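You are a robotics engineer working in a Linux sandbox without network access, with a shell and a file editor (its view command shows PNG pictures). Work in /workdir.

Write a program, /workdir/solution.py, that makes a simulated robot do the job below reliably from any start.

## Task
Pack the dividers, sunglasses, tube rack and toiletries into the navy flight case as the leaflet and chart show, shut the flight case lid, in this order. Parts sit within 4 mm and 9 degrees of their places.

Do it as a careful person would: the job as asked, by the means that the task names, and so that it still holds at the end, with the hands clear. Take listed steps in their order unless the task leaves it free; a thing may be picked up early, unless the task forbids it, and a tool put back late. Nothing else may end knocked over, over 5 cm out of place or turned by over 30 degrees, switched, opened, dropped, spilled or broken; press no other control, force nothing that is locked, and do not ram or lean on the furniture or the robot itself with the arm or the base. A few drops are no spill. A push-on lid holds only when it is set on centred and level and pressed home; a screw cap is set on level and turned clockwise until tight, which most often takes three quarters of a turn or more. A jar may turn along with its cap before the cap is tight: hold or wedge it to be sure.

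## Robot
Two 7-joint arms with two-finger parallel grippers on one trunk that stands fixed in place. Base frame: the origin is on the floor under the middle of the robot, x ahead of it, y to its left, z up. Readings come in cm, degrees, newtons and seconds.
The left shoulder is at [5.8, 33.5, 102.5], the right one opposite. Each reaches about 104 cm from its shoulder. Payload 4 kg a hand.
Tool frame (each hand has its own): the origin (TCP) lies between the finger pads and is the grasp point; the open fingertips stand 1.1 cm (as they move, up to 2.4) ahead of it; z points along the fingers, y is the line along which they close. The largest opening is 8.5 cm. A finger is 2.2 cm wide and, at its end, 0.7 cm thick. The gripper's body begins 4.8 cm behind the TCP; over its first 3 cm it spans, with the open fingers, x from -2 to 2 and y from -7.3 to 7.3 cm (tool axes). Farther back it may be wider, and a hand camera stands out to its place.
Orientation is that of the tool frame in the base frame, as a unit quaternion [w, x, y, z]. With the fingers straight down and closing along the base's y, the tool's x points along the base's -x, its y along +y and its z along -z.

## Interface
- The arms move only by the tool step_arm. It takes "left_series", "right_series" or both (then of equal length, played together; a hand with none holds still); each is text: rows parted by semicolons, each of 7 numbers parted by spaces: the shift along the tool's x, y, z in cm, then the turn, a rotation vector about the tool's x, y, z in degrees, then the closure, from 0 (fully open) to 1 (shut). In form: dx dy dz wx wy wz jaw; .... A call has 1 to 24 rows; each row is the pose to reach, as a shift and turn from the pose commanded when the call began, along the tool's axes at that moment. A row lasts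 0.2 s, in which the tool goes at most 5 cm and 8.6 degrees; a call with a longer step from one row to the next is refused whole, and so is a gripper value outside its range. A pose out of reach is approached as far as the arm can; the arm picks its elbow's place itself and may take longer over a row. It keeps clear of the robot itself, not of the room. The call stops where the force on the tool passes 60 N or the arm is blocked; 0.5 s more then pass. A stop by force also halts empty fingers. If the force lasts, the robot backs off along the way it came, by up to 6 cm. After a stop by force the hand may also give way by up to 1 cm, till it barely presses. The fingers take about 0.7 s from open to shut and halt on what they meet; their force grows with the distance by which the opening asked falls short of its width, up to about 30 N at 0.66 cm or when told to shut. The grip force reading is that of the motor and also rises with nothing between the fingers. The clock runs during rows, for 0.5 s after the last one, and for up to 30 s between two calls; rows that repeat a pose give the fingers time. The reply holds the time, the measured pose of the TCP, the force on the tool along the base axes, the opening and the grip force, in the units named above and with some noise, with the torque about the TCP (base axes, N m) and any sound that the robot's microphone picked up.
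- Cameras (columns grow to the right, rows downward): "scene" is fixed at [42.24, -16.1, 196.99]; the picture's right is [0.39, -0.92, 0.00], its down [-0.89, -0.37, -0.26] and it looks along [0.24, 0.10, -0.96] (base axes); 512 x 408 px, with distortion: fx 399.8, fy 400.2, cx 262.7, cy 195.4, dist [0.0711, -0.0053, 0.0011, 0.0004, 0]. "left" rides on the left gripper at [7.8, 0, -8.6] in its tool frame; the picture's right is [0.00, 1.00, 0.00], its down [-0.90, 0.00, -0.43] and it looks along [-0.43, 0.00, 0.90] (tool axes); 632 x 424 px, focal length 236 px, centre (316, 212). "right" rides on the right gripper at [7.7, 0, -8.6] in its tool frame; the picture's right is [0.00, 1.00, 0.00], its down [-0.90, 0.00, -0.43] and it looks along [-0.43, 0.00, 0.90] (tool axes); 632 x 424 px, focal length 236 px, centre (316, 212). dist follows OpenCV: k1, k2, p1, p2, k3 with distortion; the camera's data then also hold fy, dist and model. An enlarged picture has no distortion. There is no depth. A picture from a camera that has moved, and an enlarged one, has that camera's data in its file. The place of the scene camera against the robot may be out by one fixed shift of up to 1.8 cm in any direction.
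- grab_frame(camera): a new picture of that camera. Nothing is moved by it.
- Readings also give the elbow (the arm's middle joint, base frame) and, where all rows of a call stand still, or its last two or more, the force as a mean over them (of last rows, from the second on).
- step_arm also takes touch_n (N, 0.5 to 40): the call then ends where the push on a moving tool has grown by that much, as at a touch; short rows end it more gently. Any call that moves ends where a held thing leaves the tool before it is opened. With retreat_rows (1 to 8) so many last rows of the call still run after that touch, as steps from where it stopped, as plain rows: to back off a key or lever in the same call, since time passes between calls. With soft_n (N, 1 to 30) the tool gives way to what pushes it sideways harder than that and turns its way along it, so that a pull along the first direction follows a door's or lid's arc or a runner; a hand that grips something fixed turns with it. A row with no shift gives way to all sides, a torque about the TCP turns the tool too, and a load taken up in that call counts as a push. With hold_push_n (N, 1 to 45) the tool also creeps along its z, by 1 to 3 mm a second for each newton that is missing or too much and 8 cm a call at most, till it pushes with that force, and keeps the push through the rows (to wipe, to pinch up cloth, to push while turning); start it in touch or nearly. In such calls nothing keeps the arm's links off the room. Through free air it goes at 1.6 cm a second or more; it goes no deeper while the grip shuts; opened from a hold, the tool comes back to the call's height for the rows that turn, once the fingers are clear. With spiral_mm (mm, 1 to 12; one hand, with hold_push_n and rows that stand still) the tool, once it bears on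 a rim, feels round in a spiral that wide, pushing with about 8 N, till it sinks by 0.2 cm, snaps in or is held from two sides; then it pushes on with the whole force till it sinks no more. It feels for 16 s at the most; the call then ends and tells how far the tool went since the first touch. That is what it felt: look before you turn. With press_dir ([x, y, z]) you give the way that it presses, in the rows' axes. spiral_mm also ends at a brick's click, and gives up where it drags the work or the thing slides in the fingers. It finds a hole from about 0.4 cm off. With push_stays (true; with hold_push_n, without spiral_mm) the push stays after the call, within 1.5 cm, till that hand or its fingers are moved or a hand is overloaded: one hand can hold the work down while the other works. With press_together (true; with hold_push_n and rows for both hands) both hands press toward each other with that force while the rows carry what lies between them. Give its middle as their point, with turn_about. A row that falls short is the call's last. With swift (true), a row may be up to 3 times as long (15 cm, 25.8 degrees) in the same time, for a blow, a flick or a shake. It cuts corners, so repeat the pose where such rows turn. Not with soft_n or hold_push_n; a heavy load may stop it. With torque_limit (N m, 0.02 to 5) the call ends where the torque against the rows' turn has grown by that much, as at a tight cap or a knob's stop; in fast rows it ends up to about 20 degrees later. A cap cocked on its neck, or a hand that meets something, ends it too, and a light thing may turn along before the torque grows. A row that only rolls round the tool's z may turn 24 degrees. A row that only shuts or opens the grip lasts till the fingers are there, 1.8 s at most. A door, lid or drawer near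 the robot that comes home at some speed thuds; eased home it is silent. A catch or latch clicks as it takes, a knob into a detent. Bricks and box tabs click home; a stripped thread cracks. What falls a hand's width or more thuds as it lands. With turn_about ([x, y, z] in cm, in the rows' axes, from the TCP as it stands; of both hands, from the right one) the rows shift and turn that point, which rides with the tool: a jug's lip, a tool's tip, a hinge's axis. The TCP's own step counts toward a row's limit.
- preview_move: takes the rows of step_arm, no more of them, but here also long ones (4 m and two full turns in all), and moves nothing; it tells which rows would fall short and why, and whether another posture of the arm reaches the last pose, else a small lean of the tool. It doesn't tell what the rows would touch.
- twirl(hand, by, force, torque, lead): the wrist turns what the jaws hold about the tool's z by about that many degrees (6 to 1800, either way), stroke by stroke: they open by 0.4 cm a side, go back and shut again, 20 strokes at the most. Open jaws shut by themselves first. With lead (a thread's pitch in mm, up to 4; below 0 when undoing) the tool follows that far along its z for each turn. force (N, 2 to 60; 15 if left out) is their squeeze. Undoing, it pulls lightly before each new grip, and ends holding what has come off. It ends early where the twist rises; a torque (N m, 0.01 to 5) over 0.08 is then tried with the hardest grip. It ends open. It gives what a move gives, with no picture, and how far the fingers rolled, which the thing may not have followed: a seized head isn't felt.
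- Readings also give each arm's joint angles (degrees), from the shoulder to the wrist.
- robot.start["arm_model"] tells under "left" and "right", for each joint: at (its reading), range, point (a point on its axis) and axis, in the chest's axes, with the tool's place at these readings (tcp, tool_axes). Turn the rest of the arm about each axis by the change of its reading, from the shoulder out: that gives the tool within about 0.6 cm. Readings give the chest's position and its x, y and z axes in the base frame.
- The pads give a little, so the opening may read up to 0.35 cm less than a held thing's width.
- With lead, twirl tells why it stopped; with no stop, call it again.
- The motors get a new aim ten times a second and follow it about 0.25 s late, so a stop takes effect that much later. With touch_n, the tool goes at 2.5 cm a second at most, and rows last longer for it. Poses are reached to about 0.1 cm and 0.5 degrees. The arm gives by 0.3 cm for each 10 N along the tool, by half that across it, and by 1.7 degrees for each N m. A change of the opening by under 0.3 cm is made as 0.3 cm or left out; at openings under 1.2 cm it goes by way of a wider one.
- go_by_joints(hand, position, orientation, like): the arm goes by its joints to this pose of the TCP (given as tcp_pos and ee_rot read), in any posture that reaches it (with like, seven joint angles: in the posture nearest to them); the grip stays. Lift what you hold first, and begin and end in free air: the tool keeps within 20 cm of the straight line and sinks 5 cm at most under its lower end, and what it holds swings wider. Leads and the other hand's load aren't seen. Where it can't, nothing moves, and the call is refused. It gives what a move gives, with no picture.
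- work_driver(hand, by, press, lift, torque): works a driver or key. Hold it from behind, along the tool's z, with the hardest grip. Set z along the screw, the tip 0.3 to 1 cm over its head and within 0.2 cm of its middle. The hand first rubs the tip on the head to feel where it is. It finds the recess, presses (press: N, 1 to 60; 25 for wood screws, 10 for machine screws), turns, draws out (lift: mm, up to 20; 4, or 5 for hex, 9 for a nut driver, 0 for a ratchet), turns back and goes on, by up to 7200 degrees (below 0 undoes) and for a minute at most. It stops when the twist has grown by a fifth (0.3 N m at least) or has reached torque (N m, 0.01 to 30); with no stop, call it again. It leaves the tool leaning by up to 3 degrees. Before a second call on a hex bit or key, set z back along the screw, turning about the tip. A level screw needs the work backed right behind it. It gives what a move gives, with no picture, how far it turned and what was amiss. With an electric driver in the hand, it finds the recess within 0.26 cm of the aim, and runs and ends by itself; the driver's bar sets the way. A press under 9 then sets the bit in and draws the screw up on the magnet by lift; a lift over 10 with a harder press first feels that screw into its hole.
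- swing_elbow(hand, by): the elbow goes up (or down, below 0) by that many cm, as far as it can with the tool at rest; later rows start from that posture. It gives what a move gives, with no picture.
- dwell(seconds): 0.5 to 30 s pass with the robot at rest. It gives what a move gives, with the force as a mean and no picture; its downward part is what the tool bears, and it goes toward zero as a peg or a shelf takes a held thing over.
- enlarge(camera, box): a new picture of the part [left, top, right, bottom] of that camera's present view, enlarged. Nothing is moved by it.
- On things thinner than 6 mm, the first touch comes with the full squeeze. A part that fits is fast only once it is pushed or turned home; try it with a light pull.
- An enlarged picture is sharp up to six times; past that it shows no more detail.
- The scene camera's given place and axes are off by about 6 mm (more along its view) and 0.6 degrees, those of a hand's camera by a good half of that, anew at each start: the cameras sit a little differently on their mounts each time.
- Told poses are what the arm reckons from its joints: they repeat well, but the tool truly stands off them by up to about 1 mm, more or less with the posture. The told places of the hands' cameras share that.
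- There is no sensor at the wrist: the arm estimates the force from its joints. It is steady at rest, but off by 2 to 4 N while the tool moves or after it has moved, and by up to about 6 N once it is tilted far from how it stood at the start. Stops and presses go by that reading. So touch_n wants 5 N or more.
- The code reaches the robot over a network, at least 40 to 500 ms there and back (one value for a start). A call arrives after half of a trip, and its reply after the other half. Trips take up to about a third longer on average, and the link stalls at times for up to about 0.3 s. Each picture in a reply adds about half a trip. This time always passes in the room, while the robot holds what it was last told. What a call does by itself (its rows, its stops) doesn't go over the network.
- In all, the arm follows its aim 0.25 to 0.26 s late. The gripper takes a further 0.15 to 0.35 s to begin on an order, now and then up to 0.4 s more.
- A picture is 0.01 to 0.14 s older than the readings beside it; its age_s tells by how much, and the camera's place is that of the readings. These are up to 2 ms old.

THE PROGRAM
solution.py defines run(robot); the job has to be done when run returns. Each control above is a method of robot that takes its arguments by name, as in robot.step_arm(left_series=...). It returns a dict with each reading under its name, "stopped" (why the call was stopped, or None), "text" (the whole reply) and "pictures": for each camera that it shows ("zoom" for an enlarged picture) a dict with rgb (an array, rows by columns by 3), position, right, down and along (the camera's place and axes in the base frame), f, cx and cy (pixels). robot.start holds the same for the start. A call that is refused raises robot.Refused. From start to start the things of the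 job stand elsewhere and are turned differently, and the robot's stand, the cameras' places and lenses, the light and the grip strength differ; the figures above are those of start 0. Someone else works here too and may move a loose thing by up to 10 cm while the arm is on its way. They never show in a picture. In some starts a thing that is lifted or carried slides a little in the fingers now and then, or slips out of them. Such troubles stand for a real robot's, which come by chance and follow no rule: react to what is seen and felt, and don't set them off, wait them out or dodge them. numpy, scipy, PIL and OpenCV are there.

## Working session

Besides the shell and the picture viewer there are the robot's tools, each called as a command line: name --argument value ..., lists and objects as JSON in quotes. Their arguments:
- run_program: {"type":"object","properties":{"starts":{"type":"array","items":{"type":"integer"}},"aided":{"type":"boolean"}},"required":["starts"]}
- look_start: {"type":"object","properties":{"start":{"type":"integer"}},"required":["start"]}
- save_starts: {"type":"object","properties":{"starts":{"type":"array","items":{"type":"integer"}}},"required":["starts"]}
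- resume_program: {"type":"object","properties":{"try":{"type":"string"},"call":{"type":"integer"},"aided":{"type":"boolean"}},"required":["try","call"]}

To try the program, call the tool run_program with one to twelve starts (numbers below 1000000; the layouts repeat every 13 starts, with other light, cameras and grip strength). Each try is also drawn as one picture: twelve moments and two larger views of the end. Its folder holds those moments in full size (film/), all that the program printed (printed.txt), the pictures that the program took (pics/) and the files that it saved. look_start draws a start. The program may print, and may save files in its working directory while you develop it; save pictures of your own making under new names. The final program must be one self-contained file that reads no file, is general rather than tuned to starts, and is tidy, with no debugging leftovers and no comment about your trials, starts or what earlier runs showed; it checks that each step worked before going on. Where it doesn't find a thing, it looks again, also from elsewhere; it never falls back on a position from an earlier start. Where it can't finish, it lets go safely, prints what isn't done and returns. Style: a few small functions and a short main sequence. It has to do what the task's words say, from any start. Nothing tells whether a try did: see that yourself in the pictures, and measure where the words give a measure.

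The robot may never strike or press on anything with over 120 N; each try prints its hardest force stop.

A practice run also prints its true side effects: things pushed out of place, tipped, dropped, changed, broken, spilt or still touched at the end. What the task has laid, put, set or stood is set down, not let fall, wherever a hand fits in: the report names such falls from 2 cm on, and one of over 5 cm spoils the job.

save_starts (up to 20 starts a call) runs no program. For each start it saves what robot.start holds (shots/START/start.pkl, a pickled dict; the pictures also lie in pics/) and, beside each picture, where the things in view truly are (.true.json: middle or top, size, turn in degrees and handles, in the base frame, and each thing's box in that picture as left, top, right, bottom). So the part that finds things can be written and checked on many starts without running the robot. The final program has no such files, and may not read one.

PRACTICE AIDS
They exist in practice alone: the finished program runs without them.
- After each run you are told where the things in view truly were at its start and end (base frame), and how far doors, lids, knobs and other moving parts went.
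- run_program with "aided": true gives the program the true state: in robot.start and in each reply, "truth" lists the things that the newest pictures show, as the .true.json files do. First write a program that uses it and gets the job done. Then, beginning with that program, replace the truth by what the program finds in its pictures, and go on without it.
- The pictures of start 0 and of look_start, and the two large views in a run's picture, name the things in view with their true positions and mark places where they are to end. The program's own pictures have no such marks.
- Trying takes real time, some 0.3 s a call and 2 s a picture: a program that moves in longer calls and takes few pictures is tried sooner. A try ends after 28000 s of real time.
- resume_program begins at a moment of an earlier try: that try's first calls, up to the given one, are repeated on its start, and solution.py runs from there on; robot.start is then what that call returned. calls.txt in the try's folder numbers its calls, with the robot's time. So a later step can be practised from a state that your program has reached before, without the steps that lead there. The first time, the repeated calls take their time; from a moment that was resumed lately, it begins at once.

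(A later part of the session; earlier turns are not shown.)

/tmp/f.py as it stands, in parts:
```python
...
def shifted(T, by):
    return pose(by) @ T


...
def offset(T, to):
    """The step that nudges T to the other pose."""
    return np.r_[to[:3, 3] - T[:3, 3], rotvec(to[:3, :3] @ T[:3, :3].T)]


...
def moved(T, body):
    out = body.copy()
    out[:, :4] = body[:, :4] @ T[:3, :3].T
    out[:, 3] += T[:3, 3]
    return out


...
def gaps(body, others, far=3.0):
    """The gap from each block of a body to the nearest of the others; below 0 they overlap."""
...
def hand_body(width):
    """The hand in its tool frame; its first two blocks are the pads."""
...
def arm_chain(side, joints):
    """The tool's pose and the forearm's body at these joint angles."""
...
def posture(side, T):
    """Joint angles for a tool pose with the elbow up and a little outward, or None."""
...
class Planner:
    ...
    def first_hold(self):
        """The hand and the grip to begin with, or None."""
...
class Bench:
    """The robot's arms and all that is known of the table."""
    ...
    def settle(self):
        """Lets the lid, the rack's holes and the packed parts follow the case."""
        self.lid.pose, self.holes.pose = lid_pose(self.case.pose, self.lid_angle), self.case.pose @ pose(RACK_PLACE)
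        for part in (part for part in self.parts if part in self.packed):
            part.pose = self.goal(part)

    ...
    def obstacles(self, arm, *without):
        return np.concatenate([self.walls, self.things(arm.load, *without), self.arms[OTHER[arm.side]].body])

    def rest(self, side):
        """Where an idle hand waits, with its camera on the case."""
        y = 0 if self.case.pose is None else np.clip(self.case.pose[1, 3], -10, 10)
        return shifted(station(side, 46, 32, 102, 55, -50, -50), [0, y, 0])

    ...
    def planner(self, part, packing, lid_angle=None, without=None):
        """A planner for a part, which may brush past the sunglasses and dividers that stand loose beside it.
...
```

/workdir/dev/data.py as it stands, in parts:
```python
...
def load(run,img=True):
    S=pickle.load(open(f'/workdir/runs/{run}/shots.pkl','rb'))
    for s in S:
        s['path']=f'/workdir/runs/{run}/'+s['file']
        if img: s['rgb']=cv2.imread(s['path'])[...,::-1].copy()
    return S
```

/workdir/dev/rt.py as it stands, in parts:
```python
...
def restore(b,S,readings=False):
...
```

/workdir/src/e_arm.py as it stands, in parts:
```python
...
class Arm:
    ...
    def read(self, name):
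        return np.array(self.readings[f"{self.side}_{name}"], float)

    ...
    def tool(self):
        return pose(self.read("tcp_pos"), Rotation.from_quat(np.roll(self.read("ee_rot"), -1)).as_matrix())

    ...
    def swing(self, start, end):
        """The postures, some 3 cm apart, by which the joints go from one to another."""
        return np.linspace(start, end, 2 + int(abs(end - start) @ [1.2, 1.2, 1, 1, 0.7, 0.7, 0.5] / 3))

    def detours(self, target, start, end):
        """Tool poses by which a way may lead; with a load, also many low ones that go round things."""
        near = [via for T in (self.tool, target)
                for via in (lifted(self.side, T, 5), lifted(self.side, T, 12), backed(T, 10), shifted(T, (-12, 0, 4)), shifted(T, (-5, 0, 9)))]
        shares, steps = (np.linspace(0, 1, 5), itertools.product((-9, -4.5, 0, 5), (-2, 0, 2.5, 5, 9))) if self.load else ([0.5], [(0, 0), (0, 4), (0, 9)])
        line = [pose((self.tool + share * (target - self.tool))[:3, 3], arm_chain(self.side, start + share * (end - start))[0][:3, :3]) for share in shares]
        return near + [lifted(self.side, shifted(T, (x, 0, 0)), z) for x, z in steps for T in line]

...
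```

run_program --starts '[111,94,95,96,97,98,99,112,113,114,115,116]'

```text
start 111: the program ran to its end; ended at 1793 s after 1091 calls; force stops 0; side effects: none; picture: runs/032_start111/film.png
truly, at the start (base frame, cm): tan divider middle [52.0, 37.7, 76.0], turned 59.0 degrees; tan divider middle [71.3, 23.4, 75.5], turned -180.0 degrees; tan divider middle [65.8, 35.1, 76.1], turned -87.0 degrees; folded white sunglasses middle [76.1, 35.7, 77.1], turned -87.0 degrees; folded green sunglasses middle [70.9, 35.4, 77.1], turned -87.0 degrees; folded yellow sunglasses middle [87.7, 40.7, 75.4], turned 59.0 degrees; cream tube rack middle [71.1, -15.5, 76.0], turned -87.0 degrees; sun cream tube middle [68.4, -46.3, 78.4], turned -135.0 degrees; night cream tube middle [67.7, -27.2, 78.1], turned 162.0 degrees; foot cream tube middle [69.5, -35.1, 78.4], turned 133.0 degrees; face wash tube middle [83.8, -24.8, 78.1], turned 16.0 degrees; hand gel bottle middle [60.6, -26.5, 77.7], turned -23.0 degrees; perfume roller middle [58.6, -33.1, 77.6], turned 83.0 degrees; lip balm stick middle [74.8, -37.2, 77.2], turned 18.0 degrees; eye drop bottle middle [55.1, -25.5, 77.0], turned -110.0 degrees; mint tin middle [55.4, -16.6, 75.3], turned 61.0 degrees
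truly, at the end (base frame, cm): tan divider middle [70.6, 10.2, 76.0], turned 90.0 degrees; tan divider middle [74.2, 10.2, 76.0], turned 90.0 degrees; tan divider middle [66.9, 10.2, 76.0], turned -90.0 degrees; folded white sunglasses middle [76.1, 10.3, 77.0], turned -90.0 degrees; folded green sunglasses middle [72.3, 10.2, 77.0], turned -90.0 degrees; folded yellow sunglasses middle [68.9, 10.1, 77.0], turned -90.0 degrees; cream tube rack middle [68.1, -3.0, 76.5], turned -90.0 degrees; sun cream tube middle [74.7, -0.3, 78.8], turned -91.0 degrees; night cream tube middle [74.7, -5.8, 78.5], turned 89.0 degrees; foot cream tube middle [70.3, -0.2, 78.8], turned -90.0 degrees; face wash tube middle [70.4, -5.9, 78.5], turned 90.0 degrees; hand gel bottle middle [65.9, -0.1, 78.2], turned 108.0 degrees; perfume roller middle [65.9, -5.9, 78.1], turned -6.0 degrees; lip balm stick middle [61.5, -0.2, 77.7], turned -11.0 degrees; eye drop bottle middle [61.6, -5.8, 77.5], turned 178.0 degrees; mint tin middle [61.8, 15.4, 75.8], turned 13.0 degrees
Looking again: the yellow sunglasses is not where it was. Looking again: the earplug pot slipped in the fingers. The case is packed and its lid is shut. caught 1 real 1425 cpu 170 MB 275

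start 94: the program ran to its end; ended at 1918 s after 1169 calls; force stops 0; side effects: none; picture: runs/032_start94/film.png
truly, at the start (base frame, cm): tan divider middle [49.1, 22.8, 75.5], turned -90.0 degrees; tan divider middle [59.8, 29.7, 76.1], turned -92.0 degrees; tan divider middle [65.0, 29.5, 76.1], turned -92.0 degrees; folded white sunglasses middle [75.4, 29.1, 77.1], turned -92.0 degrees; folded green sunglasses middle [70.2, 29.3, 77.1], turned -92.0 degrees; folded yellow sunglasses middle [85.2, 26.4, 75.7], turned -86.0 degrees; sun cream tube middle [59.6, -30.0, 78.4], turned 112.0 degrees; night cream tube middle [58.4, -38.8, 78.1], turned 80.0 degrees; foot cream tube middle [78.6, -36.8, 78.4], turned -23.0 degrees; face wash tube middle [52.2, -35.2, 78.1], turned -19.0 degrees; hand gel bottle middle [63.1, -35.9, 77.7], turned -175.0 degrees; perfume roller middle [65.7, -29.8, 77.6], turned 74.0 degrees; lip balm stick middle [78.6, -28.9, 77.2], turned -60.0 degrees; eye drop bottle middle [53.9, -26.2, 77.0], turned 72.0 degrees; mint tin middle [75.3, -17.9, 75.3], turned -32.0 degrees; earplug pot middle [53.7, -12.5, 75.5], turned 60.0 degrees
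truly, at the end (base frame, cm): tan divider middle [67.3, 5.3, 76.0], turned -91.0 degrees; tan divider middle [74.6, 5.2, 76.0], turned -91.0 degrees; tan divider middle [71.0, 5.2, 76.0], turned -91.0 degrees; folded white sunglasses middle [76.5, 5.1, 77.0], turned -91.0 degrees; folded green sunglasses middle [72.7, 5.2, 77.0], turned -91.0 degrees; folded yellow sunglasses middle [69.2, 5.2, 77.0], turned -91.0 degrees; sun cream tube middle [74.9, -5.4, 78.8], turned -91.0 degrees; night cream tube middle [74.8, -11.0, 78.5], turned 88.0 degrees; foot cream tube middle [70.5, -5.3, 78.8], turned 89.0 degrees; face wash tube middle [70.4, -10.9, 78.5], turned -90.0 degrees; hand gel bottle middle [66.1, -5.2, 78.2], turned -48.0 degrees; perfume roller middle [66.0, -10.8, 78.1], turned -26.0 degrees; eye drop bottle middle [61.6, -10.8, 77.5], turned -49.0 degrees; earplug pot middle [62.3, 5.3, 76.0], turned 98.0 degrees; travel adapter middle [62.2, 0.2, 76.3], turned -91.0 degrees; flight case lid middle [68.2, 0.1, 83.1], turned to -0.0 degrees (shut 0.0, open 100.0)
truly, parts that move: flight case lid turns from 0 (shut) to 100 (open) degrees: -0 at the start, -0 to -0 on the way, -0 at the end
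Looking again: the tube rack is not to be seen. Looking again: the tube rack is not to be seen. Looking again: the mint tin is not where it was. The case is packed and its lid is shut. caught 1 real 1639 cpu 284 MB 322

start 95: the program ran to its end; ended at 1971 s after 1226 calls; force stops 0; side effects: none; picture: runs/032_start95/film.png
truly, at the start (base frame, cm): tan divider middle [50.9, 26.8, 75.9], turned -103.0 degrees; tan divider middle [91.0, 37.1, 75.5], turned 99.0 degrees; tan divider middle [65.2, 34.7, 76.1], turned -87.0 degrees; folded white sunglasses middle [75.6, 35.2, 77.1], turned -87.0 degrees; folded green sunglasses middle [70.4, 34.9, 77.1], turned -87.0 degrees; folded yellow sunglasses middle [87.4, 31.0, 75.0], turned -80.0 degrees; cream tube rack middle [73.6, -11.0, 76.0], turned -84.0 degrees; sun cream tube middle [49.8, -32.7, 78.4], turned 61.0 degrees; night cream tube middle [74.2, -21.4, 78.1], turned -9.0 degrees; foot cream tube middle [55.2, -8.0, 78.4], turned -91.0 degrees; face wash tube middle [70.5, -33.9, 78.1], turned 1.0 degrees; hand gel bottle middle [52.9, 4.9, 77.7], turned -69.0 degrees; perfume roller middle [56.8, -15.6, 77.6], turned 90.0 degrees; lip balm stick middle [63.2, -42.0, 77.2], turned -1.0 degrees; eye drop bottle middle [78.4, -29.6, 77.0], turned 123.0 degrees; mint tin middle [56.8, -32.0, 75.3], turned -101.0 degrees
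truly, at the end (base frame, cm): tan divider middle [67.0, 15.1, 76.0], turned -90.0 degrees; tan divider middle [74.2, 15.2, 76.0], turned 90.0 degrees; tan divider middle [70.6, 15.2, 76.0], turned -90.0 degrees; folded white sunglasses middle [76.2, 15.2, 77.0], turned -90.0 degrees; folded green sunglasses middle [72.5, 15.1, 77.0], turned -90.0 degrees; folded yellow sunglasses middle [89.6, 36.4, 75.0], turned -80.0 degrees; cream tube rack middle [73.6, -11.0, 76.0], turned -84.0 degrees; sun cream tube middle [49.8, -32.7, 78.4], turned 61.0 degrees; night cream tube middle [74.2, -21.4, 78.1], turned -9.0 degrees; foot cream tube middle [55.2, -8.0, 78.4], turned -91.0 degrees; face wash tube middle [70.5, -33.9, 78.1], turned 1.0 degrees; hand gel bottle middle [52.9, 4.9, 77.7], turned -69.0 degrees; perfume roller middle [56.8, -15.6, 77.6], turned 90.0 degrees; lip balm stick middle [63.2, -42.0, 77.2], turned -1.0 degrees; eye drop bottle middle [78.4, -29.6, 77.0], turned 123.0 degrees; mint tin middle [56.8, -32.0, 75.3], turned -101.0 degrees
Looking again: the yellow sunglasses is not where it was. Looking again: no hand gets at the yellow sunglasses. Looking again: no hand gets at the yellow sunglasses. Looking again: no hand gets at the yellow sunglasses. Looking again: no hand gets at the yellow sunglasses. Looking again: no hand gets at the yellow sunglasses. Looking again: no hand gets at the yellow sunglasses. Looking again: no hand gets at the yellow sunglasses. Looking again: no hand gets at the yellow sunglasses. Looking again: no hand gets at the yellow sunglasses. Looking again: no hand gets at the yellow sunglasses. Looking again: no hand gets at the yellow sunglasses. Not done: packing the yellow sunglasses, packing the tube rack, packing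 the sun cream, packing the night cream, packing the foot cream, packing the face wash, packing the hand gel, packing the perfume, packing the lip balm, packing the eye drops, packing the plug, packing the earplug pot, packing the mint tin, shutting the lid. caught 0 real 1679 cpu 300 MB 280

start 96: the program ran to its end; ended at 1371 s after 787 calls; force stops 0; side effects: none; picture: runs/032_start96/film.png
truly, at the start (base frame, cm): tan divider middle [56.6, 30.6, 76.1], turned -88.0 degrees; tan divider middle [64.2, 29.9, 76.1], turned -90.0 degrees; tan divider middle [49.8, 40.2, 75.5], turned -99.0 degrees; folded white sunglasses middle [77.3, 31.2, 77.1], turned -88.0 degrees; folded green sunglasses middle [70.0, 45.9, 76.5], turned -22.0 degrees; folded yellow sunglasses middle [84.0, 35.3, 77.1], turned 89.0 degrees; cream tube rack middle [73.0, -17.2, 76.0], turned -90.0 degrees; sun cream tube middle [56.2, -14.4, 78.4], turned 12.0 degrees; night cream tube middle [68.5, -39.3, 78.1], turned 100.0 degrees; foot cream tube middle [77.5, -25.5, 78.4], turned -14.0 degrees; face wash tube middle [63.6, -32.6, 78.1], turned -46.0 degrees; hand gel bottle middle [76.5, -30.8, 77.7], turned -149.0 degrees; perfume roller middle [90.0, -17.2, 77.6], turned -55.0 degrees; lip balm stick middle [76.2, -39.9, 77.2], turned -82.0 degrees; eye drop bottle middle [86.3, -28.9, 77.0], turned 6.0 degrees; mint tin middle [59.8, -25.2, 75.3], turned -179.0 degrees
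truly, at the end (base frame, cm): tan divider middle [74.2, 10.2, 76.0], turned -90.0 degrees; tan divider middle [70.6, 10.2, 76.0], turned -90.0 degrees; tan divider middle [66.9, 10.2, 76.0], turned -90.0 degrees; folded white sunglasses middle [76.1, 10.2, 77.0], turned -90.0 degrees; folded green sunglasses middle [72.5, 10.2, 77.0], turned -90.0 degrees; folded yellow sunglasses middle [68.7, 10.1, 77.0], turned -90.0 degrees; cream tube rack middle [68.1, -3.0, 76.5], turned -90.0 degrees; sun cream tube middle [74.7, -0.3, 78.8], turned 90.0 degrees; night cream tube middle [74.7, -5.9, 78.5], turned -89.0 degrees; foot cream tube middle [70.3, -0.3, 78.8], turned 91.0 degrees; face wash tube middle [70.3, -5.9, 78.5], turned -89.0 degrees; hand gel bottle middle [65.9, -0.3, 78.2], turned -155.0 degrees; lip balm stick middle [61.5, -0.1, 77.7], turned 81.0 degrees; eye drop bottle middle [61.5, -5.9, 77.5], turned 46.0 degrees; mint tin middle [61.9, 15.3, 75.8], turned 131.0 degrees; earplug pot middle [62.0, 10.1, 76.0], turned -156.0 degrees
The case is packed and its lid is shut. caught 0 real 1250 cpu 134 MB 265

start 97: the program ran to its end; ended at 2213 s after 1254 calls; force stops 0; side effects: none; picture: runs/032_start97/film.png
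truly, at the start (base frame, cm): tan divider middle [54.5, 11.0, 75.5], turned -85.0 degrees; tan divider middle [53.2, 43.7, 75.5], turned 51.0 degrees; tan divider middle [65.9, 33.2, 76.1], turned -98.0 degrees; folded white sunglasses middle [76.2, 31.8, 77.1], turned -98.0 degrees; folded green sunglasses middle [72.6, 31.8, 77.1], turned -98.0 degrees; folded yellow sunglasses middle [85.5, 35.9, 76.9], turned -59.0 degrees; cream tube rack middle [71.0, -17.7, 76.0], turned -90.0 degrees; sun cream tube middle [61.1, -34.9, 78.4], turned 51.0 degrees; night cream tube middle [52.5, -3.7, 78.1], turned 58.0 degrees; foot cream tube middle [83.7, -18.1, 78.4], turned -77.0 degrees; face wash tube middle [82.4, -38.5, 78.1], turned -58.0 degrees; hand gel bottle middle [69.8, -41.2, 77.7], turned -85.0 degrees; perfume roller middle [70.6, -28.3, 77.6], turned 115.0 degrees; lip balm stick middle [66.5, -34.6, 77.2], turned -36.0 degrees; eye drop bottle middle [90.3, -45.2, 77.0], turned 61.0 degrees; mint tin middle [56.7, -22.5, 75.3], turned -131.0 degrees
truly, at the end (base frame, cm): tan divider middle [70.5, 10.1, 76.0], turned -90.0 degrees; tan divider middle [74.1, 10.2, 76.0], turned -90.0 degrees; tan divider middle [66.9, 10.1, 76.0], turned -90.0 degrees; folded white sunglasses middle [75.9, 10.1, 77.0], turned -90.0 degrees; folded green sunglasses middle [72.3, 10.1, 77.0], turned -90.0 degrees; folded yellow sunglasses middle [69.0, 10.2, 77.0], turned -87.0 degrees; cream tube rack middle [68.1, -3.1, 76.5], turned -90.0 degrees; sun cream tube middle [74.7, -0.4, 78.8], turned 90.0 degrees; night cream tube middle [74.7, -6.0, 78.5], turned 87.0 degrees; face wash tube middle [70.3, -6.0, 78.5], turned 90.0 degrees; hand gel bottle middle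 [65.9, -0.3, 78.2], turned 37.0 degrees; perfume roller middle [65.9, -6.0, 78.1], turned 77.0 degrees; lip balm stick middle [61.4, -0.3, 77.7], turned -98.0 degrees; eye drop bottle middle [61.5, -5.9, 77.5], turned 5.0 degrees; mint tin middle [61.9, 15.3, 75.8], turned -116.0 degrees; earplug pot middle [61.9, 10.1, 76.0], turned 140.0 degrees
Looking again: the white sunglasses slipped in the fingers. Looking again: the tube rack is not where it was. Looking again: the night cream slipped in the fingers. The case is packed and its lid is shut. caught 1 real 1692 cpu 306 MB 294

start 98: the program ran to its end; ended at 2641 s after 1664 calls; force stops 0; side effects: none; picture: runs/032_start98/film.png
truly, at the start (base frame, cm): tan divider middle [52.0, 37.7, 76.0], turned 59.0 degrees; tan divider middle [71.3, 23.4, 75.5], turned -180.0 degrees; tan divider middle [65.8, 35.1, 76.1], turned -87.0 degrees; folded white sunglasses middle [76.1, 35.7, 77.1], turned -87.0 degrees; folded green sunglasses middle [70.9, 35.4, 77.1], turned -87.0 degrees; folded yellow sunglasses middle [87.7, 40.7, 75.4], turned 59.0 degrees; cream tube rack middle [71.1, -15.6, 76.0], turned -87.0 degrees; sun cream tube middle [68.4, -46.4, 78.4], turned -135.0 degrees; night cream tube middle [67.7, -27.2, 78.1], turned 162.0 degrees; foot cream tube middle [69.5, -35.1, 78.4], turned 133.0 degrees; face wash tube middle [83.8, -24.8, 78.1], turned 16.0 degrees; hand gel bottle middle [60.6, -26.6, 77.7], turned -23.0 degrees; perfume roller middle [58.6, -33.1, 77.6], turned 83.0 degrees; lip balm stick middle [74.8, -37.2, 77.2], turned 18.0 degrees; eye drop bottle middle [55.1, -25.5, 77.0], turned -110.0 degrees; mint tin middle [55.4, -16.6, 75.3], turned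 61.0 degrees
truly, at the end (base frame, cm): tan divider middle [70.6, 10.2, 76.0], turned 90.0 degrees; tan divider middle [74.2, 10.2, 76.0], turned 90.0 degrees; tan divider middle [66.9, 10.2, 76.0], turned -90.0 degrees; folded white sunglasses middle [76.2, 10.2, 77.0], turned -90.0 degrees; folded green sunglasses middle [72.4, 10.2, 77.0], turned -90.0 degrees; folded yellow sunglasses middle [68.8, 10.1, 77.0], turned -90.0 degrees; cream tube rack middle [68.1, -3.2, 76.5], turned -90.0 degrees; sun cream tube middle [74.7, -0.4, 78.8], turned -91.0 degrees; night cream tube middle [74.7, -6.0, 78.5], turned 88.0 degrees; foot cream tube middle [70.3, -0.4, 78.8], turned -90.0 degrees; face wash tube middle [70.4, -6.0, 78.5], turned 90.0 degrees; hand gel bottle middle [65.9, -0.4, 78.2], turned -72.0 degrees; perfume roller middle [65.9, -5.9, 78.1], turned 163.0 degrees; lip balm stick middle [61.6, -0.4, 77.7], turned 94.0 degrees; eye drop bottle middle [61.5, -6.1, 77.5], turned 15.0 degrees; mint tin middle [55.4, -16.6, 75.3], turned 61.0 degrees
Looking again: the earplug pot slipped in the fingers. Looking again: no hand gets at the earplug pot. Looking again: no hand gets at the earplug pot. Looking again: no hand gets at the earplug pot. Looking again: no hand gets at the earplug pot. Looking again: no hand gets at the earplug pot. Looking again: no hand gets at the earplug pot. Looking again: no hand gets at the earplug pot. Looking again: no hand gets at the earplug pot. Looking again: no hand gets at the earplug pot. Looking again: no hand gets at the earplug pot. Looking again: no hand gets at the earplug pot. Not done: packing the earplug pot, packing the mint tin, shutting the lid. caught 1 real 1835 cpu 223 MB 265

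start 99: the program ran to its end; ended at 1271 s after 813 calls; force stops 0; side effects: none; picture: runs/032_start99/film.png
truly, at the start (base frame, cm): tan divider middle [53.9, 28.3, 76.1], turned -91.0 degrees; tan divider middle [59.1, 28.2, 76.1], turned -91.0 degrees; tan divider middle [57.6, 16.9, 75.5], turned 3.0 degrees; folded white sunglasses middle [87.0, 24.6, 76.5], turned -111.0 degrees; folded green sunglasses middle [69.4, 28.0, 77.1], turned -91.0 degrees; folded yellow sunglasses middle [76.4, 33.5, 77.1], turned -92.0 degrees; cream tube rack middle [73.9, -21.4, 76.0], turned -92.0 degrees; sun cream tube middle [61.5, -41.9, 78.4], turned -147.0 degrees; night cream tube middle [70.5, -44.4, 78.1], turned -61.0 degrees; foot cream tube middle [86.7, -30.9, 78.4], turned -78.0 degrees; face wash tube middle [71.7, -52.2, 78.1], turned 85.0 degrees; hand gel bottle middle [52.1, -15.5, 77.7], turned -25.0 degrees; perfume roller middle [85.5, -38.4, 77.6], turned 157.0 degrees; lip balm stick middle [63.9, -48.8, 77.2], turned 114.0 degrees; eye drop bottle middle [53.9, -5.9, 77.0], turned -117.0 degrees; mint tin middle [56.5, -28.1, 75.3], turned -98.0 degrees
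truly, at the end (base frame, cm): tan divider middle [74.1, 5.3, 76.0], turned -90.0 degrees; tan divider middle [66.9, 5.2, 76.0], turned -90.0 degrees; tan divider middle [70.5, 5.3, 76.0], turned 90.0 degrees; folded white sunglasses middle [76.1, 5.3, 77.0], turned -89.0 degrees; folded green sunglasses middle [72.3, 5.2, 77.0], turned -90.0 degrees; folded yellow sunglasses middle [68.9, 5.2, 77.0], turned -90.0 degrees; cream tube rack middle [67.9, -8.2, 76.5], turned -90.0 degrees; sun cream tube middle [74.6, -5.3, 78.8], turned -88.0 degrees; night cream tube middle [74.6, -10.9, 78.5], turned 93.0 degrees; face wash tube middle [70.2, -10.9, 78.5], turned 91.0 degrees; hand gel bottle middle [65.8, -5.4, 78.2], turned -40.0 degrees; lip balm stick middle [61.2, -5.4, 77.7], turned -130.0 degrees; eye drop bottle middle [61.3, -11.0, 77.5], turned 127.0 degrees; mint tin middle [61.8, 10.3, 75.8], turned -49.0 degrees; earplug pot middle [61.9, 5.2, 76.0], turned -37.0 degrees; travel adapter middle [61.8, 0.0, 76.3], turned -91.0 degrees
The case is packed and its lid is shut. caught 1 real 1188 cpu 121 MB 266

start 112: the program ran to its end; ended at 1435 s after 802 calls; force stops 0; side effects: none; picture: runs/032_start112/film.png
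truly, at the start (base frame, cm): tan divider middle [53.9, 28.3, 76.1], turned -91.0 degrees; tan divider middle [59.1, 28.2, 76.1], turned -91.0 degrees; tan divider middle [57.6, 16.9, 75.5], turned 3.0 degrees; folded white sunglasses middle [87.0, 24.6, 76.5], turned -111.0 degrees; folded green sunglasses middle [69.4, 28.0, 77.1], turned -91.0 degrees; folded yellow sunglasses middle [76.4, 33.5, 77.1], turned -92.0 degrees; cream tube rack middle [73.9, -21.4, 76.0], turned -92.0 degrees; sun cream tube middle [61.5, -41.9, 78.4], turned -147.0 degrees; night cream tube middle [70.5, -44.4, 78.1], turned -61.0 degrees; foot cream tube middle [86.7, -30.9, 78.4], turned -78.0 degrees; face wash tube middle [71.7, -52.2, 78.1], turned 85.0 degrees; hand gel bottle middle [52.1, -15.5, 77.7], turned -25.0 degrees; perfume roller middle [85.5, -38.4, 77.6], turned 157.0 degrees; lip balm stick middle [63.9, -48.8, 77.2], turned 114.0 degrees; eye drop bottle middle [53.9, -5.9, 77.0], turned -117.0 degrees; mint tin middle [56.5, -28.1, 75.3], turned -98.0 degrees
truly, at the end (base frame, cm): tan divider middle [70.6, 5.2, 76.0], turned -90.0 degrees; tan divider middle [67.0, 5.2, 76.0], turned -90.0 degrees; tan divider middle [74.1, 5.2, 76.0], turned -90.0 degrees; folded white sunglasses middle [76.1, 5.1, 77.0], turned -90.0 degrees; folded green sunglasses middle [72.4, 5.2, 77.0], turned -90.0 degrees; folded yellow sunglasses middle [68.7, 5.2, 77.0], turned -90.0 degrees; cream tube rack middle [68.0, -8.2, 76.5], turned -90.0 degrees; sun cream tube middle [74.6, -5.3, 78.8], turned -89.0 degrees; night cream tube middle [74.6, -11.0, 78.5], turned 93.0 degrees; hand gel bottle middle [65.8, -5.4, 78.2], turned -54.0 degrees; perfume roller middle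 [65.8, -10.9, 78.1], turned 79.0 degrees; lip balm stick middle [61.3, -5.3, 77.7], turned -88.0 degrees; eye drop bottle middle [61.5, -11.0, 77.5], turned -79.0 degrees; mint tin middle [61.9, 10.3, 75.8], turned -169.0 degrees; earplug pot middle [62.0, 5.1, 76.0], turned -55.0 degrees; travel adapter middle [61.8, 0.0, 76.3], turned -90.0 degrees
The case is packed and its lid is shut. caught 1 real 1227 cpu 132 MB 265

start 113: the program ran to its end; ended at 1713 s after 965 calls; force stops 0; side effects: none; picture: runs/032_start113/film.png
truly, at the start (base frame, cm): tan divider middle [55.0, 32.0, 76.1], turned -90.0 degrees; tan divider middle [60.1, 39.6, 76.1], turned 90.0 degrees; tan divider middle [51.1, 28.4, 75.5], turned -93.0 degrees; folded white sunglasses middle [76.2, 27.2, 77.1], turned -83.0 degrees; folded green sunglasses middle [73.1, 41.6, 76.8], turned 133.0 degrees; folded yellow sunglasses middle [88.7, 25.8, 76.5], turned -95.0 degrees; cream tube rack middle [71.5, -18.5, 76.0], turned 99.0 degrees; sun cream tube middle [54.0, -13.7, 78.4], turned 126.0 degrees; night cream tube middle [69.5, -28.6, 78.1], turned 82.0 degrees; foot cream tube middle [68.8, -34.6, 78.4], turned 107.0 degrees; face wash tube middle [73.9, -35.3, 78.1], turned 122.0 degrees; hand gel bottle middle [83.6, -39.2, 77.7], turned -4.0 degrees; perfume roller middle [64.6, -40.7, 77.6], turned -2.0 degrees; lip balm stick middle [90.3, -17.4, 77.2], turned 0.0 degrees; eye drop bottle middle [52.8, -41.6, 77.0], turned -69.0 degrees; mint tin middle [54.5, -24.5, 75.3], turned -105.0 degrees
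truly, at the end (base frame, cm): tan divider middle [74.1, 10.2, 76.0], turned 90.0 degrees; tan divider middle [70.5, 10.1, 76.0], turned 90.0 degrees; tan divider middle [66.9, 10.1, 76.0], turned -90.0 degrees; folded white sunglasses middle [76.1, 10.3, 77.0], turned -90.0 degrees; folded green sunglasses middle [72.3, 10.1, 77.0], turned -90.0 degrees; folded yellow sunglasses middle [68.8, 10.1, 77.0], turned -90.0 degrees; cream tube rack middle [68.1, -3.2, 76.5], turned 90.0 degrees; sun cream tube middle [74.8, -0.4, 78.8], turned 91.0 degrees; night cream tube middle [74.7, -6.0, 78.5], turned 88.0 degrees; foot cream tube middle [70.4, -0.4, 78.8], turned 92.0 degrees; face wash tube middle [70.3, -6.0, 78.5], turned 90.0 degrees; hand gel bottle middle [65.9, -0.4, 78.2], turned -60.0 degrees; perfume roller middle [65.9, -5.9, 78.1], turned 143.0 degrees; eye drop bottle middle [61.5, -5.9, 77.5], turned -174.0 degrees; mint tin middle [61.9, 15.3, 75.8], turned -156.0 degrees; earplug pot middle [61.8, 10.0, 76.0], turned 90.0 degrees
Looking again: the face wash slipped in the fingers. The case is packed and its lid is shut. caught 0 real 1406 cpu 159 MB 268

start 114: the program ran to its end; ended at 675 s after 373 calls; force stops 0; side effects: none; picture: runs/032_start114/film.png
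truly, at the start (base frame, cm): tan divider middle [52.1, 30.5, 76.1], turned 61.0 degrees; tan divider middle [60.2, 27.0, 76.1], turned -90.0 degrees; tan divider middle [54.8, 8.9, 75.5], turned 90.0 degrees; folded white sunglasses middle [71.8, 41.4, 76.5], turned -12.0 degrees; folded green sunglasses middle [70.3, 24.4, 77.1], turned 95.0 degrees; folded yellow sunglasses middle [89.9, 22.1, 76.5], turned 55.0 degrees; cream tube rack middle [73.7, -24.6, 76.0], turned -90.0 degrees; sun cream tube middle [68.5, -42.3, 78.4], turned 26.0 degrees; night cream tube middle [55.9, -32.2, 78.1], turned 52.0 degrees; foot cream tube middle [66.4, -48.8, 78.4], turned -140.0 degrees; face wash tube middle [84.7, -40.0, 78.1], turned -136.0 degrees; hand gel bottle middle [85.5, -47.2, 77.7], turned -166.0 degrees; perfume roller middle [72.3, -50.3, 77.6], turned 46.0 degrees; lip balm stick middle [94.2, -8.5, 77.2], turned 136.0 degrees; eye drop bottle middle [58.9, -27.0, 77.0], turned -164.0 degrees; mint tin middle [75.4, -36.7, 75.3], turned -5.0 degrees
truly, at the end (base frame, cm): tan divider middle [74.2, 5.2, 76.0], turned 90.0 degrees; tan divider middle [70.5, 5.1, 76.0], turned -90.0 degrees; tan divider middle [67.0, 5.2, 76.0], turned 90.0 degrees; folded white sunglasses middle [76.1, 5.3, 77.0], turned -90.0 degrees; folded green sunglasses middle [72.3, 5.2, 77.0], turned -90.0 degrees; folded yellow sunglasses middle [68.9, 5.3, 77.0], turned -90.0 degrees; cream tube rack middle [68.1, -8.2, 76.5], turned -90.0 degrees; sun cream tube middle [74.7, -5.4, 78.8], turned 90.0 degrees; night cream tube middle [55.9, -32.2, 78.1], turned 52.0 degrees; foot cream tube middle [66.4, -48.8, 78.4], turned -140.0 degrees; face wash tube middle [84.7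, -40.0, 78.1], turned -136.0 degrees; hand gel bottle middle [85.5, -47.2, 77.7], turned -166.0 degrees; perfume roller middle [72.3, -50.3, 77.6], turned 46.0 degrees; lip balm stick middle [94.2, -8.5, 77.2], turned 136.0 degrees; eye drop bottle middle [58.9, -27.0, 77.0], turned -164.0 degrees; mint tin middle [75.4, -36.7, 75.3], turned -5.0 degrees
Looking again: the right arm finds no clear way. Looking again: the right arm finds no clear way. Looking again: the right arm finds no clear way. Looking again: the right arm finds no clear way. Looking again: the right arm finds no clear way. Looking again: the right arm finds no clear way. Looking again: the right arm finds no clear way. Looking again: the right arm finds no clear way. Looking again: the right arm finds no clear way. Looking again: the right arm finds no clear way. Looking again: the right arm finds no clear way. Looking again: the right arm finds no clear way. Not done: packing the night cream, packing the foot cream, packing the face wash, packing the hand gel, packing the perfume, packing the lip balm, packing the eye drops, packing the plug, packing the earplug pot, packing the mint tin, shutting the lid. caught 0 real 710 cpu 90 MB 267

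start 115: the program ran to its end; ended at 1400 s after 793 calls; force stops 0; side effects: none; picture: runs/032_start115/film.png
truly, at the start (base frame, cm): tan divider middle [56.0, 41.0, 76.1], turned -91.0 degrees; tan divider middle [51.0, 41.6, 75.5], turned 96.0 degrees; tan divider middle [66.4, 40.9, 76.1], turned -91.0 degrees; folded white sunglasses middle [76.8, 40.8, 77.1], turned -91.0 degrees; folded green sunglasses middle [72.1, 43.3, 77.1], turned -97.0 degrees; folded yellow sunglasses middle [82.0, 40.7, 77.1], turned -91.0 degrees; cream tube rack middle [82.1, -13.3, 76.0], turned 92.0 degrees; sun cream tube middle [83.9, -25.3, 78.4], turned 52.0 degrees; night cream tube middle [71.1, -34.9, 78.1], turned -83.0 degrees; foot cream tube middle [77.3, -33.8, 78.4], turned -63.0 degrees; face wash tube middle [55.4, -20.3, 78.1], turned -133.0 degrees; hand gel bottle middle [64.4, -12.7, 77.7], turned 171.0 degrees; perfume roller middle [66.3, -22.9, 77.6], turned 28.0 degrees; lip balm stick middle [71.7, -28.9, 77.2], turned 137.0 degrees; eye drop bottle middle [66.0, -28.4, 77.0], turned 104.0 degrees; mint tin middle [52.9, -8.8, 75.3], turned 78.0 degrees
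truly, at the end (base frame, cm): tan divider middle [74.2, 15.2, 76.0], turned -90.0 degrees; tan divider middle [67.0, 15.2, 76.0], turned 90.0 degrees; tan divider middle [70.6, 15.2, 76.0], turned -90.0 degrees; folded white sunglasses middle [76.2, 15.3, 77.0], turned -90.0 degrees; folded green sunglasses middle [72.5, 15.2, 77.0], turned -90.0 degrees; folded yellow sunglasses middle [69.0, 15.2, 77.0], turned -90.0 degrees; cream tube rack middle [68.1, 1.9, 76.5], turned 90.0 degrees; sun cream tube middle [74.8, 4.7, 78.8], turned 90.0 degrees; night cream tube middle [74.8, -1.0, 78.5], turned 89.0 degrees; foot cream tube middle [70.4, 4.6, 78.8], turned 91.0 degrees; face wash tube middle [70.4, -1.0, 78.5], turned -90.0 degrees; hand gel bottle middle [65.9, 4.7, 78.2], turned -58.0 degrees; perfume roller middle [65.9, -0.9, 78.1], turned 140.0 degrees; lip balm stick middle [61.5, 4.8, 77.7], turned -75.0 degrees; eye drop bottle middle [61.6, -0.9, 77.5], turned 6.0 degrees; mint tin middle [62.1, 20.4, 75.8], turned -55.0 degrees
The case is packed and its lid is shut. caught 0 real 1233 cpu 135 MB 265

start 116: the program ran to its end; ended at 1552 s after 998 calls; force stops 0; side effects: none; picture: runs/032_start116/film.png
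truly, at the start (base frame, cm): tan divider middle [55.3, 20.3, 76.1], turned -79.0 degrees; tan divider middle [60.4, 21.3, 76.1], turned -79.0 degrees; tan divider middle [66.2, 18.7, 76.1], turned 101.0 degrees; folded white sunglasses middle [75.7, 24.3, 77.1], turned -79.0 degrees; folded green sunglasses middle [73.2, 18.8, 77.1], turned -77.0 degrees; folded yellow sunglasses middle [87.6, 27.6, 75.4], turned 61.0 degrees; cream tube rack middle [72.8, -28.6, 76.0], turned -88.0 degrees; sun cream tube middle [62.9, -51.0, 78.4], turned 60.0 degrees; night cream tube middle [53.1, -27.4, 78.1], turned 179.0 degrees; foot cream tube middle [76.8, -52.3, 78.4], turned -153.0 degrees; face wash tube middle [92.2, -18.3, 78.1], turned -57.0 degrees; hand gel bottle middle [50.5, -37.7, 77.7], turned -3.0 degrees; perfume roller middle [58.6, -28.8, 77.6], turned -167.0 degrees; lip balm stick middle [64.9, -38.8, 77.2], turned 40.0 degrees; eye drop bottle middle [63.8, -45.0, 77.0], turned 175.0 degrees; mint tin middle [77.1, -42.4, 75.3], turned -55.0 degrees
truly, at the end (base frame, cm): tan divider middle [71.0, 0.2, 76.0], turned -91.0 degrees; tan divider middle [67.3, 0.3, 76.0], turned -91.0 degrees; tan divider middle [74.6, 0.2, 76.0], turned -91.0 degrees; folded white sunglasses middle [76.5, 0.3, 77.0], turned -91.0 degrees; folded green sunglasses middle [73.0, 0.2, 77.0], turned -91.0 degrees; folded yellow sunglasses middle [69.2, 0.1, 77.0], turned -91.0 degrees; cream tube rack middle [68.1, -13.0, 76.5], turned -91.0 degrees; sun cream tube middle [74.9, -10.4, 78.8], turned 89.0 degrees; night cream tube middle [74.7, -16.0, 78.5], turned 89.0 degrees; foot cream tube middle [70.4, -10.3, 78.8], turned -91.0 degrees; hand gel bottle middle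 [66.0, -10.2, 78.2], turned -26.0 degrees; perfume roller middle [65.9, -15.8, 78.1], turned -42.0 degrees; lip balm stick middle [61.5, -9.9, 77.7], turned -109.0 degrees; eye drop bottle middle [61.5, -15.6, 77.5], turned -35.0 degrees; mint tin middle [62.4, 5.5, 75.8], turned -7.0 degrees; earplug pot middle [62.4, 0.4, 76.0], turned -19.0 degrees
Looking again: the earplug pot is not where it was. The case is packed and its lid is shut. caught 1 real 1384 cpu 156 MB 266
```

```bash
cd /workdir/runs; grep -n -B14 -A3 -m1 "no clear way" 032_start114/log.txt | cut -c1-200; echo; grep -n -B10 -A14 -m1 "earplug pot slipped" 032_start98/log.txt | cut -c1-200; echo; grep -n -B3 -A10 -m1 "yellow sunglasses is not where" 032_start95/log.txt | cut -c1-200
```

```text
90-  is off by 0.12 0.22
91-sun cream right at [ 68.49 -42.24  78.16] grip [0.65 0.   8.5 ] 1.2 0.0 t24 h26 r-154 cost 0.64 3.5
92-  confirm 0.61 [0.15 0.82] #50@638
93-  gripped 1.32 of 1.2 21.9 [-0.9  0.7 -0.6]
94-  measure [0.6] hold [-0.04 -0.16  0.04  1.08 -0.73 -0.08] #51@648
95-  put t24 h92 r-89 ease 0.0 gap 1.34 reach 71.13
96-   holder 0.81 77.39 [ 0.22  0.06 -0.05 -0.09] 
97-  measure [0.49 0.8 ] hold [ 0.12  0.13  0.49 -0.88  0.37  1.36] #52@660
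98-  measure [0.47 0.79] hold [-0.01  0.02  0.04 -0.23 -0.01 -0.25] #53@662
99-  down [0.01 0.01 0.08] [0.3 0.  0.2]
100-  measure [0.42 0.8 ] hold [-0.01 -0.03 -0.04  0.06 -0.27 -0.18] #54@668
101-  confirm 0.49 [0.13 0.41] #55@673
102-  is off by 0.07 0.52
103-night cream right at [ 55.91 -32.24  77.84] grip [1.27 0.   7.39] 1.2 0.0 t54 h52 r-127 cost 1.21 4.7
104:Looking again: the right arm finds no clear way.
105-Looking again: the right arm finds no clear way.
106-Looking again: the right arm finds no clear way.
107-Looking again: the right arm finds no clear way.

208-  measure [0.64 0.68] hold [ 0.01 -0.02 -0.03  0.32 -0.05 -0.35] #109@1091
209-  confirm 0.6 [0.47 0.68] #110@1096
210-  is off by 0.11 0.32
211-earplug pot right at [ 91.95 -13.25  75.51] grip [0.83 0.   3.99] 3.2 0.3 t39 h34 r-145 cost 0.64 5.5
212-  confirm 0.64 [0.23 1.39] #111@1132
213-  gripped 3.19 of 3.2 29.4 [-0.1 -0.3  0.7]
214-  measure [0.55] hold [ 0.13 -0.03 -0.02  0.28  2.47 -0.07] #112@1141
215-  put t37 h-11 r167 ease 0.0 gap 0.48 reach 59.75
216-   stop stopped (right hand): the held thing left the tool; the commanded pose is now the measured one
217-   width 0.0
218:Looking again: the earplug pot slipped in the fingers.
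219-refine 0.59 [68.08  4.99 73.87]
220-lid 0.55 99.44 #114@1294
221-  review divider 0.57 235.11 [0.1  1.21]
222-  review divider 0.59 208.43 [0.04 0.69]
223-  review divider 0.73 352.38 [0.06 0.66]
224-  review white sunglasses 0.64 881.3 [0.24 0.71]
225-  review green sunglasses 0.65 933.42 [0.1  0.19]
226-  review yellow sunglasses 0.67 933.38 [0.1  0.36]
227-  review tube rack 0.71 272.17 [0.13 0.22]
228-  review sun cream 0.52 352.29 [0.07 1.11]
229-  review night cream 0.5 303.03 [0.11 1.76]
230-  review foot cream 0.54 340.92 [0.04 1.39]
231-  review face wash 0.5 315.47 [0.11 0.94]
232-  review hand gel 0.53 295.64 [0.1  1.55]

60-  is off by 0.17 0.2
61-yellow sunglasses left at [87.42 30.98 74.94] grip [ 2.76 -1.49  2.22] 5.0 2.71 t34 h-55 r-55 cost 3.46 8.5
62-  confirm 0.13 [0.91 4.42] #33@422
63:Looking again: the yellow sunglasses is not where it was.
64-refine 0.64 [68.01  9.96 73.84]
65-lid 0.58 99.32 #35@555
66-  review divider 0.52 245.71 [0.04 1.71]
67-  review divider 0.76 212.02 [0.06 0.18]
68-  review divider 0.77 346.52 [0.05 0.25]
69-  review white sunglasses 0.64 902.21 [0.19 0.68]
70-  review green sunglasses 0.66 931.91 [0.2  0.63]
71-  review yellow sunglasses 0.06 882.43 
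72-  found yellow sunglasses 1 0.71 [89.62 36.42 74.93] [ 0.   -1.   -0.01]
73-missing []
```

```bash
cd /workdir/dev; export OMP_NUM_THREADS=1 OPENBLAS_NUM_THREADS=1; cat > t_x.py <<'E'
from t_route import *
S=pickle.load(open('/workdir/runs/032_start114/d055.pkl','rb'))['state']
b=Bench(R); restore(b,S,True); arm=b.arms['right']
b.packed.append(b.parts[7]); b.settle()
print(arm.read('joint angles'),posture('right',arm.tool),ang(arm.tool),arm.tool[:3,3],arm.width)
O=b.obstacles(arm); q=arm.read('joint angles'); T,F=arm_chain('right',q); print(offset(T,arm.tool))
body=np.concatenate([moved(T,hand_body(arm.width)),F]); print(gaps(body,O))
print(b.arms['left'].tool[:3,3])
for V in arm.detours(b.rest('right'),q,posture('right',b.rest('right')))[:5]:
    p=posture('right',V); print(V[:3,3],p)
    if p is not None: print('   ',[round(float(gaps(np.concatenate([moved(arm_chain('right',j)[0],hand_body(arm.width)),arm_chain('right',j)[1]]),O).min()),2) for j in arm.swing(q,p)])
E
python t_x.py; tail -3 ../runs/032_start114/calls.txt
```

```text
[   6.5   68.4  -27.3   25.3    1.7   81.4 -105. ] [   6.54   67.65  -26.51   25.99    0.91   81.47 -104.97] t24 h89 r-89 [74.66 -6.12 89.66] 1.7
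[-0.26 -0.04  0.47 -0.1   0.06  0.07]
[3.   3.   3.   3.   3.   3.   3.   3.   3.   3.   0.03 3.   3.   1.76 2.52 3.   3.   3.   3.   3.   3.  ]
[ 45.98  32.05 102.03]
[74.43 -6.21 94.66] [   8.1    66.97  -26.16   17.58    0.66   89.88 -106.43]
    [0.03, -0.54, -0.51, -0.1, 0.38, 0.87, 1.37, 1.89]
[ 72.1   -7.12 101.66] [   7.51   61.03  -26.59   17.83    0.07   95.2  -108.51]
    [0.03, -0.42, 0.06, 0.83, 1.62, 2.43, 3.0, 3.0, 3.0, 3.0, 3.0, 3.0]
[ 74.63 -10.27  98.76] None
[62.66 -6.12 93.66] [  -1.95   46.84  -33.36   67.45    0.94   61.68 -109.92]
    [0.03, -0.04, -0.1, 0.14, 0.38, 0.64, 0.9, 1.17, 1.45, 1.74, 2.06, 2.4, 2.74, 3.0, 3.0, 3.0, 3.0, 3.0, 3.0, 3.0, 3.0, 3.0, 3.0, 3.0, 3.0, 3.0, 3.0, 3.0, 3.0, 3.0, 3.0, 3.0, 3.0, 3.0, 3.0]
[69.66 -6.12 98.66] [   4.13   54.95  -28.92   38.36    0.43   81.38 -109.08]
    [0.03, -0.24, 0.09, 0.65, 1.37, 2.09, 2.82, 3.0, 3.0, 3.0, 3.0, 3.0, 3.0, 3.0]
371 673.7 s step_arm
372 674.0 s enlarge
373 674.5 s enlarge
```

```bash
cd /workdir/runs; sed -n 233,245p 032_start98/log.txt | cut -c1-200; grep "found earplug" 032_start98/log.txt | head -3;  grep "review earplug" 032_start98/log.txt | head -3; cd /workdir; python - <<'E'
import cv2,glob,numpy as np
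a=cv2.imread('runs/032_start98/film.png'); b=cv2.imread('runs/032_start95/film.png')
cv2.imwrite('v/a.png',np.vstack([a[600:],b[600:]]))
E
```

```text
  review perfume 0.57 382.43 [0.03 0.68]
  review lip balm 0.52 221.24 [0.11 0.94]
  review eye drops 0.58 213.28 [0.12 1.16]
  review plug 0.62 208.0 [0.07 0.99]
  review earplug pot 0.05 100.5 
  found earplug pot 1 0.77 [ 90.19 -28.05  75.43] [-0.02 -1.   -0.03]
missing []
Looking again: no hand gets at the earplug pot.
refine 0.61 [68.03  4.99 73.86]
lid 0.52 99.77 #116@1432
  review divider 0.58 219.86 [0.08 0.84]
  review divider 0.58 233.51 [0.09 2.09]
  review divider 0.72 344.32 [0.06 0.69]
  found earplug pot 1 0.77 [ 90.19 -28.05  75.43] [-0.02 -1.   -0.03]
  review earplug pot 0.05 100.5 
```

View /workdir/v/a.png

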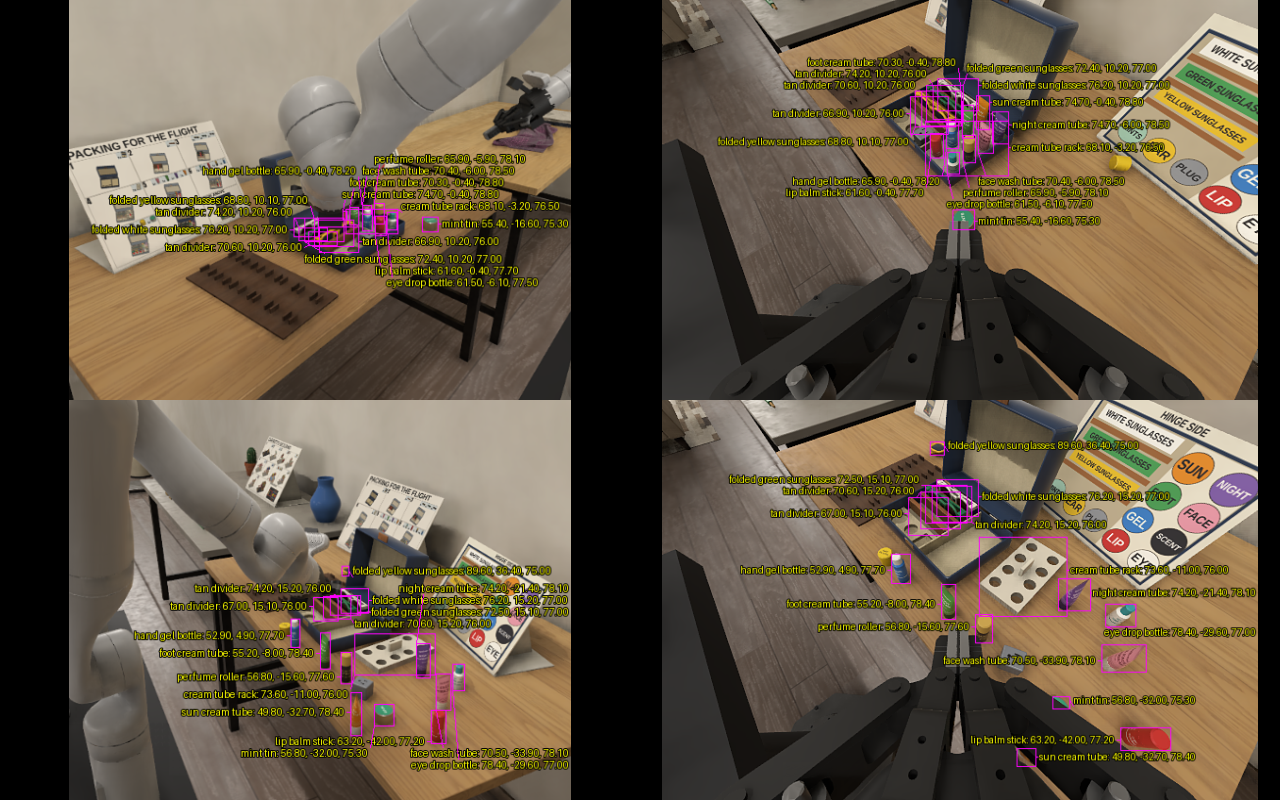

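```bash
cd /workdir/dev; export OMP_NUM_THREADS=1 OPENBLAS_NUM_THREADS=1; cat > t_x.py <<'E'
from t_route import *
for run,n,i in (('032_start98',116,16),('032_start95',36,5)):
    S=pickle.load(open('/workdir/runs/%s/d%03d.pkl'%(run,n),'rb'))['state']
    b=Bench(R); restore(b,S,True); p=b.parts[i]
    print(p.name,p.pose,'level',b.level,'gap boards',gaps(p.body,b.boards,20.).min())
    for B in b.boards: print(' board',B[0],B[1],'foot',B[3]-B[0]*B[4,0]-B[2]*B[4,2],B[4])
    keep=b.boards; b.boards=NOTHING; h=b.planner(p,True).first_hold(); print('without boards',h and h[0]); b.boards=keep
    T=p.pose
    for d in (1,2,4,6):
        p.pose=shifted(T,(-d,0,0)); t0=time.process_time(); h=b.planner(p,True).first_hold(); print(d,h and h[0],round(time.process_time()-t0,1))
E
timeout 400 python t_x.py; python show.py 032_98 116r >/dev/null 2>&1; sed -n 1,40p drv_drop.py
```

```text
earplug pot [[  0.76   0.01  -0.66  91.17]
 [  0.65  -0.04   0.75 -29.18]
 [ -0.02  -1.    -0.03  75.48]
 [  0.     0.     0.     1.  ]] level 73.86306348084126 gap boards 1.3498685400787611
 board [ 0.9   0.08 -0.42] [-0.08  1.    0.  ] foot [98.98 33.8  74.1 ] [12.5  22.88 17.5 ]
 board [ 0.9  -0.14 -0.42] [0.16 0.99 0.  ] foot [ 91.97 -37.8   74.1 ] [12.5  19.83 17.5 ]
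without boards None
1 None 2.3
2 None 2.4
4 right 4.6
6 right 4.5
yellow sunglasses [[ 0.16 -0.01  0.99 87.16]
 [-0.99 -0.01  0.16 36.01]
 [ 0.   -1.   -0.01 74.92]
 [ 0.    0.    0.    1.  ]] level 73.8356819153929 gap boards 8.317529454079807
 board [ 0.9   0.06 -0.42] [-0.06  1.    0.  ] foot [100.42  45.8   74.02] [12.5  20.84 17.5 ]
 board [ 0.89 -0.15 -0.42] [0.17 0.99 0.  ] foot [ 92.27 -11.8   74.02] [12.5  19.86 17.5 ]
without boards None
1 None 2.4
2 left 7.8
4 None 1.5
6 None 1.3
import sys; sys.path.insert(0,'/workdir/dev')
import rt, numpy as np
from rt import Arm, arm_chain, Rotation
CLEAN=(55,49,51)
def run(robot):
    n=rt.number(); rng=np.random.default_rng(n); todo=set() if n in CLEAN else set(rng.choice(18,2,replace=False).tolist()); travel=Arm.travel
    def dropping(arm,target,obstacles,waypoints):
        i=rt.B[-1].parts.index(arm.load) if arm.load else -1
        if i in todo:
            todo.discard(i); route=arm.route(target,obstacles,waypoints); u=rng.uniform(0,len(route)-1); k=int(u)
            for q in list(route[1:k+1])+[route[k]+(u-k)*(route[k+1]-route[k])]:
                T=arm_chain(arm.side,q)[0]
                try: arm.drive(T,"go_by_joints",hand=arm.side,position=T[:3,3].tolist(),orientation=np.roll(Rotation.from_matrix(T[:3,:3]).as_quat(),1).tolist(),like=q.tolist())
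                except robot.Refused: pass
            print('DROP',arm.load.name,arm.tool[:3,3].round(1)); arm.set_jaws(arm.width+2.5); arm.set_jaws(0)
        travel(arm,target,obstacles,waypoints)
    Arm.travel=dropping
    rt.logged(rt.h_work.run,robot)
```

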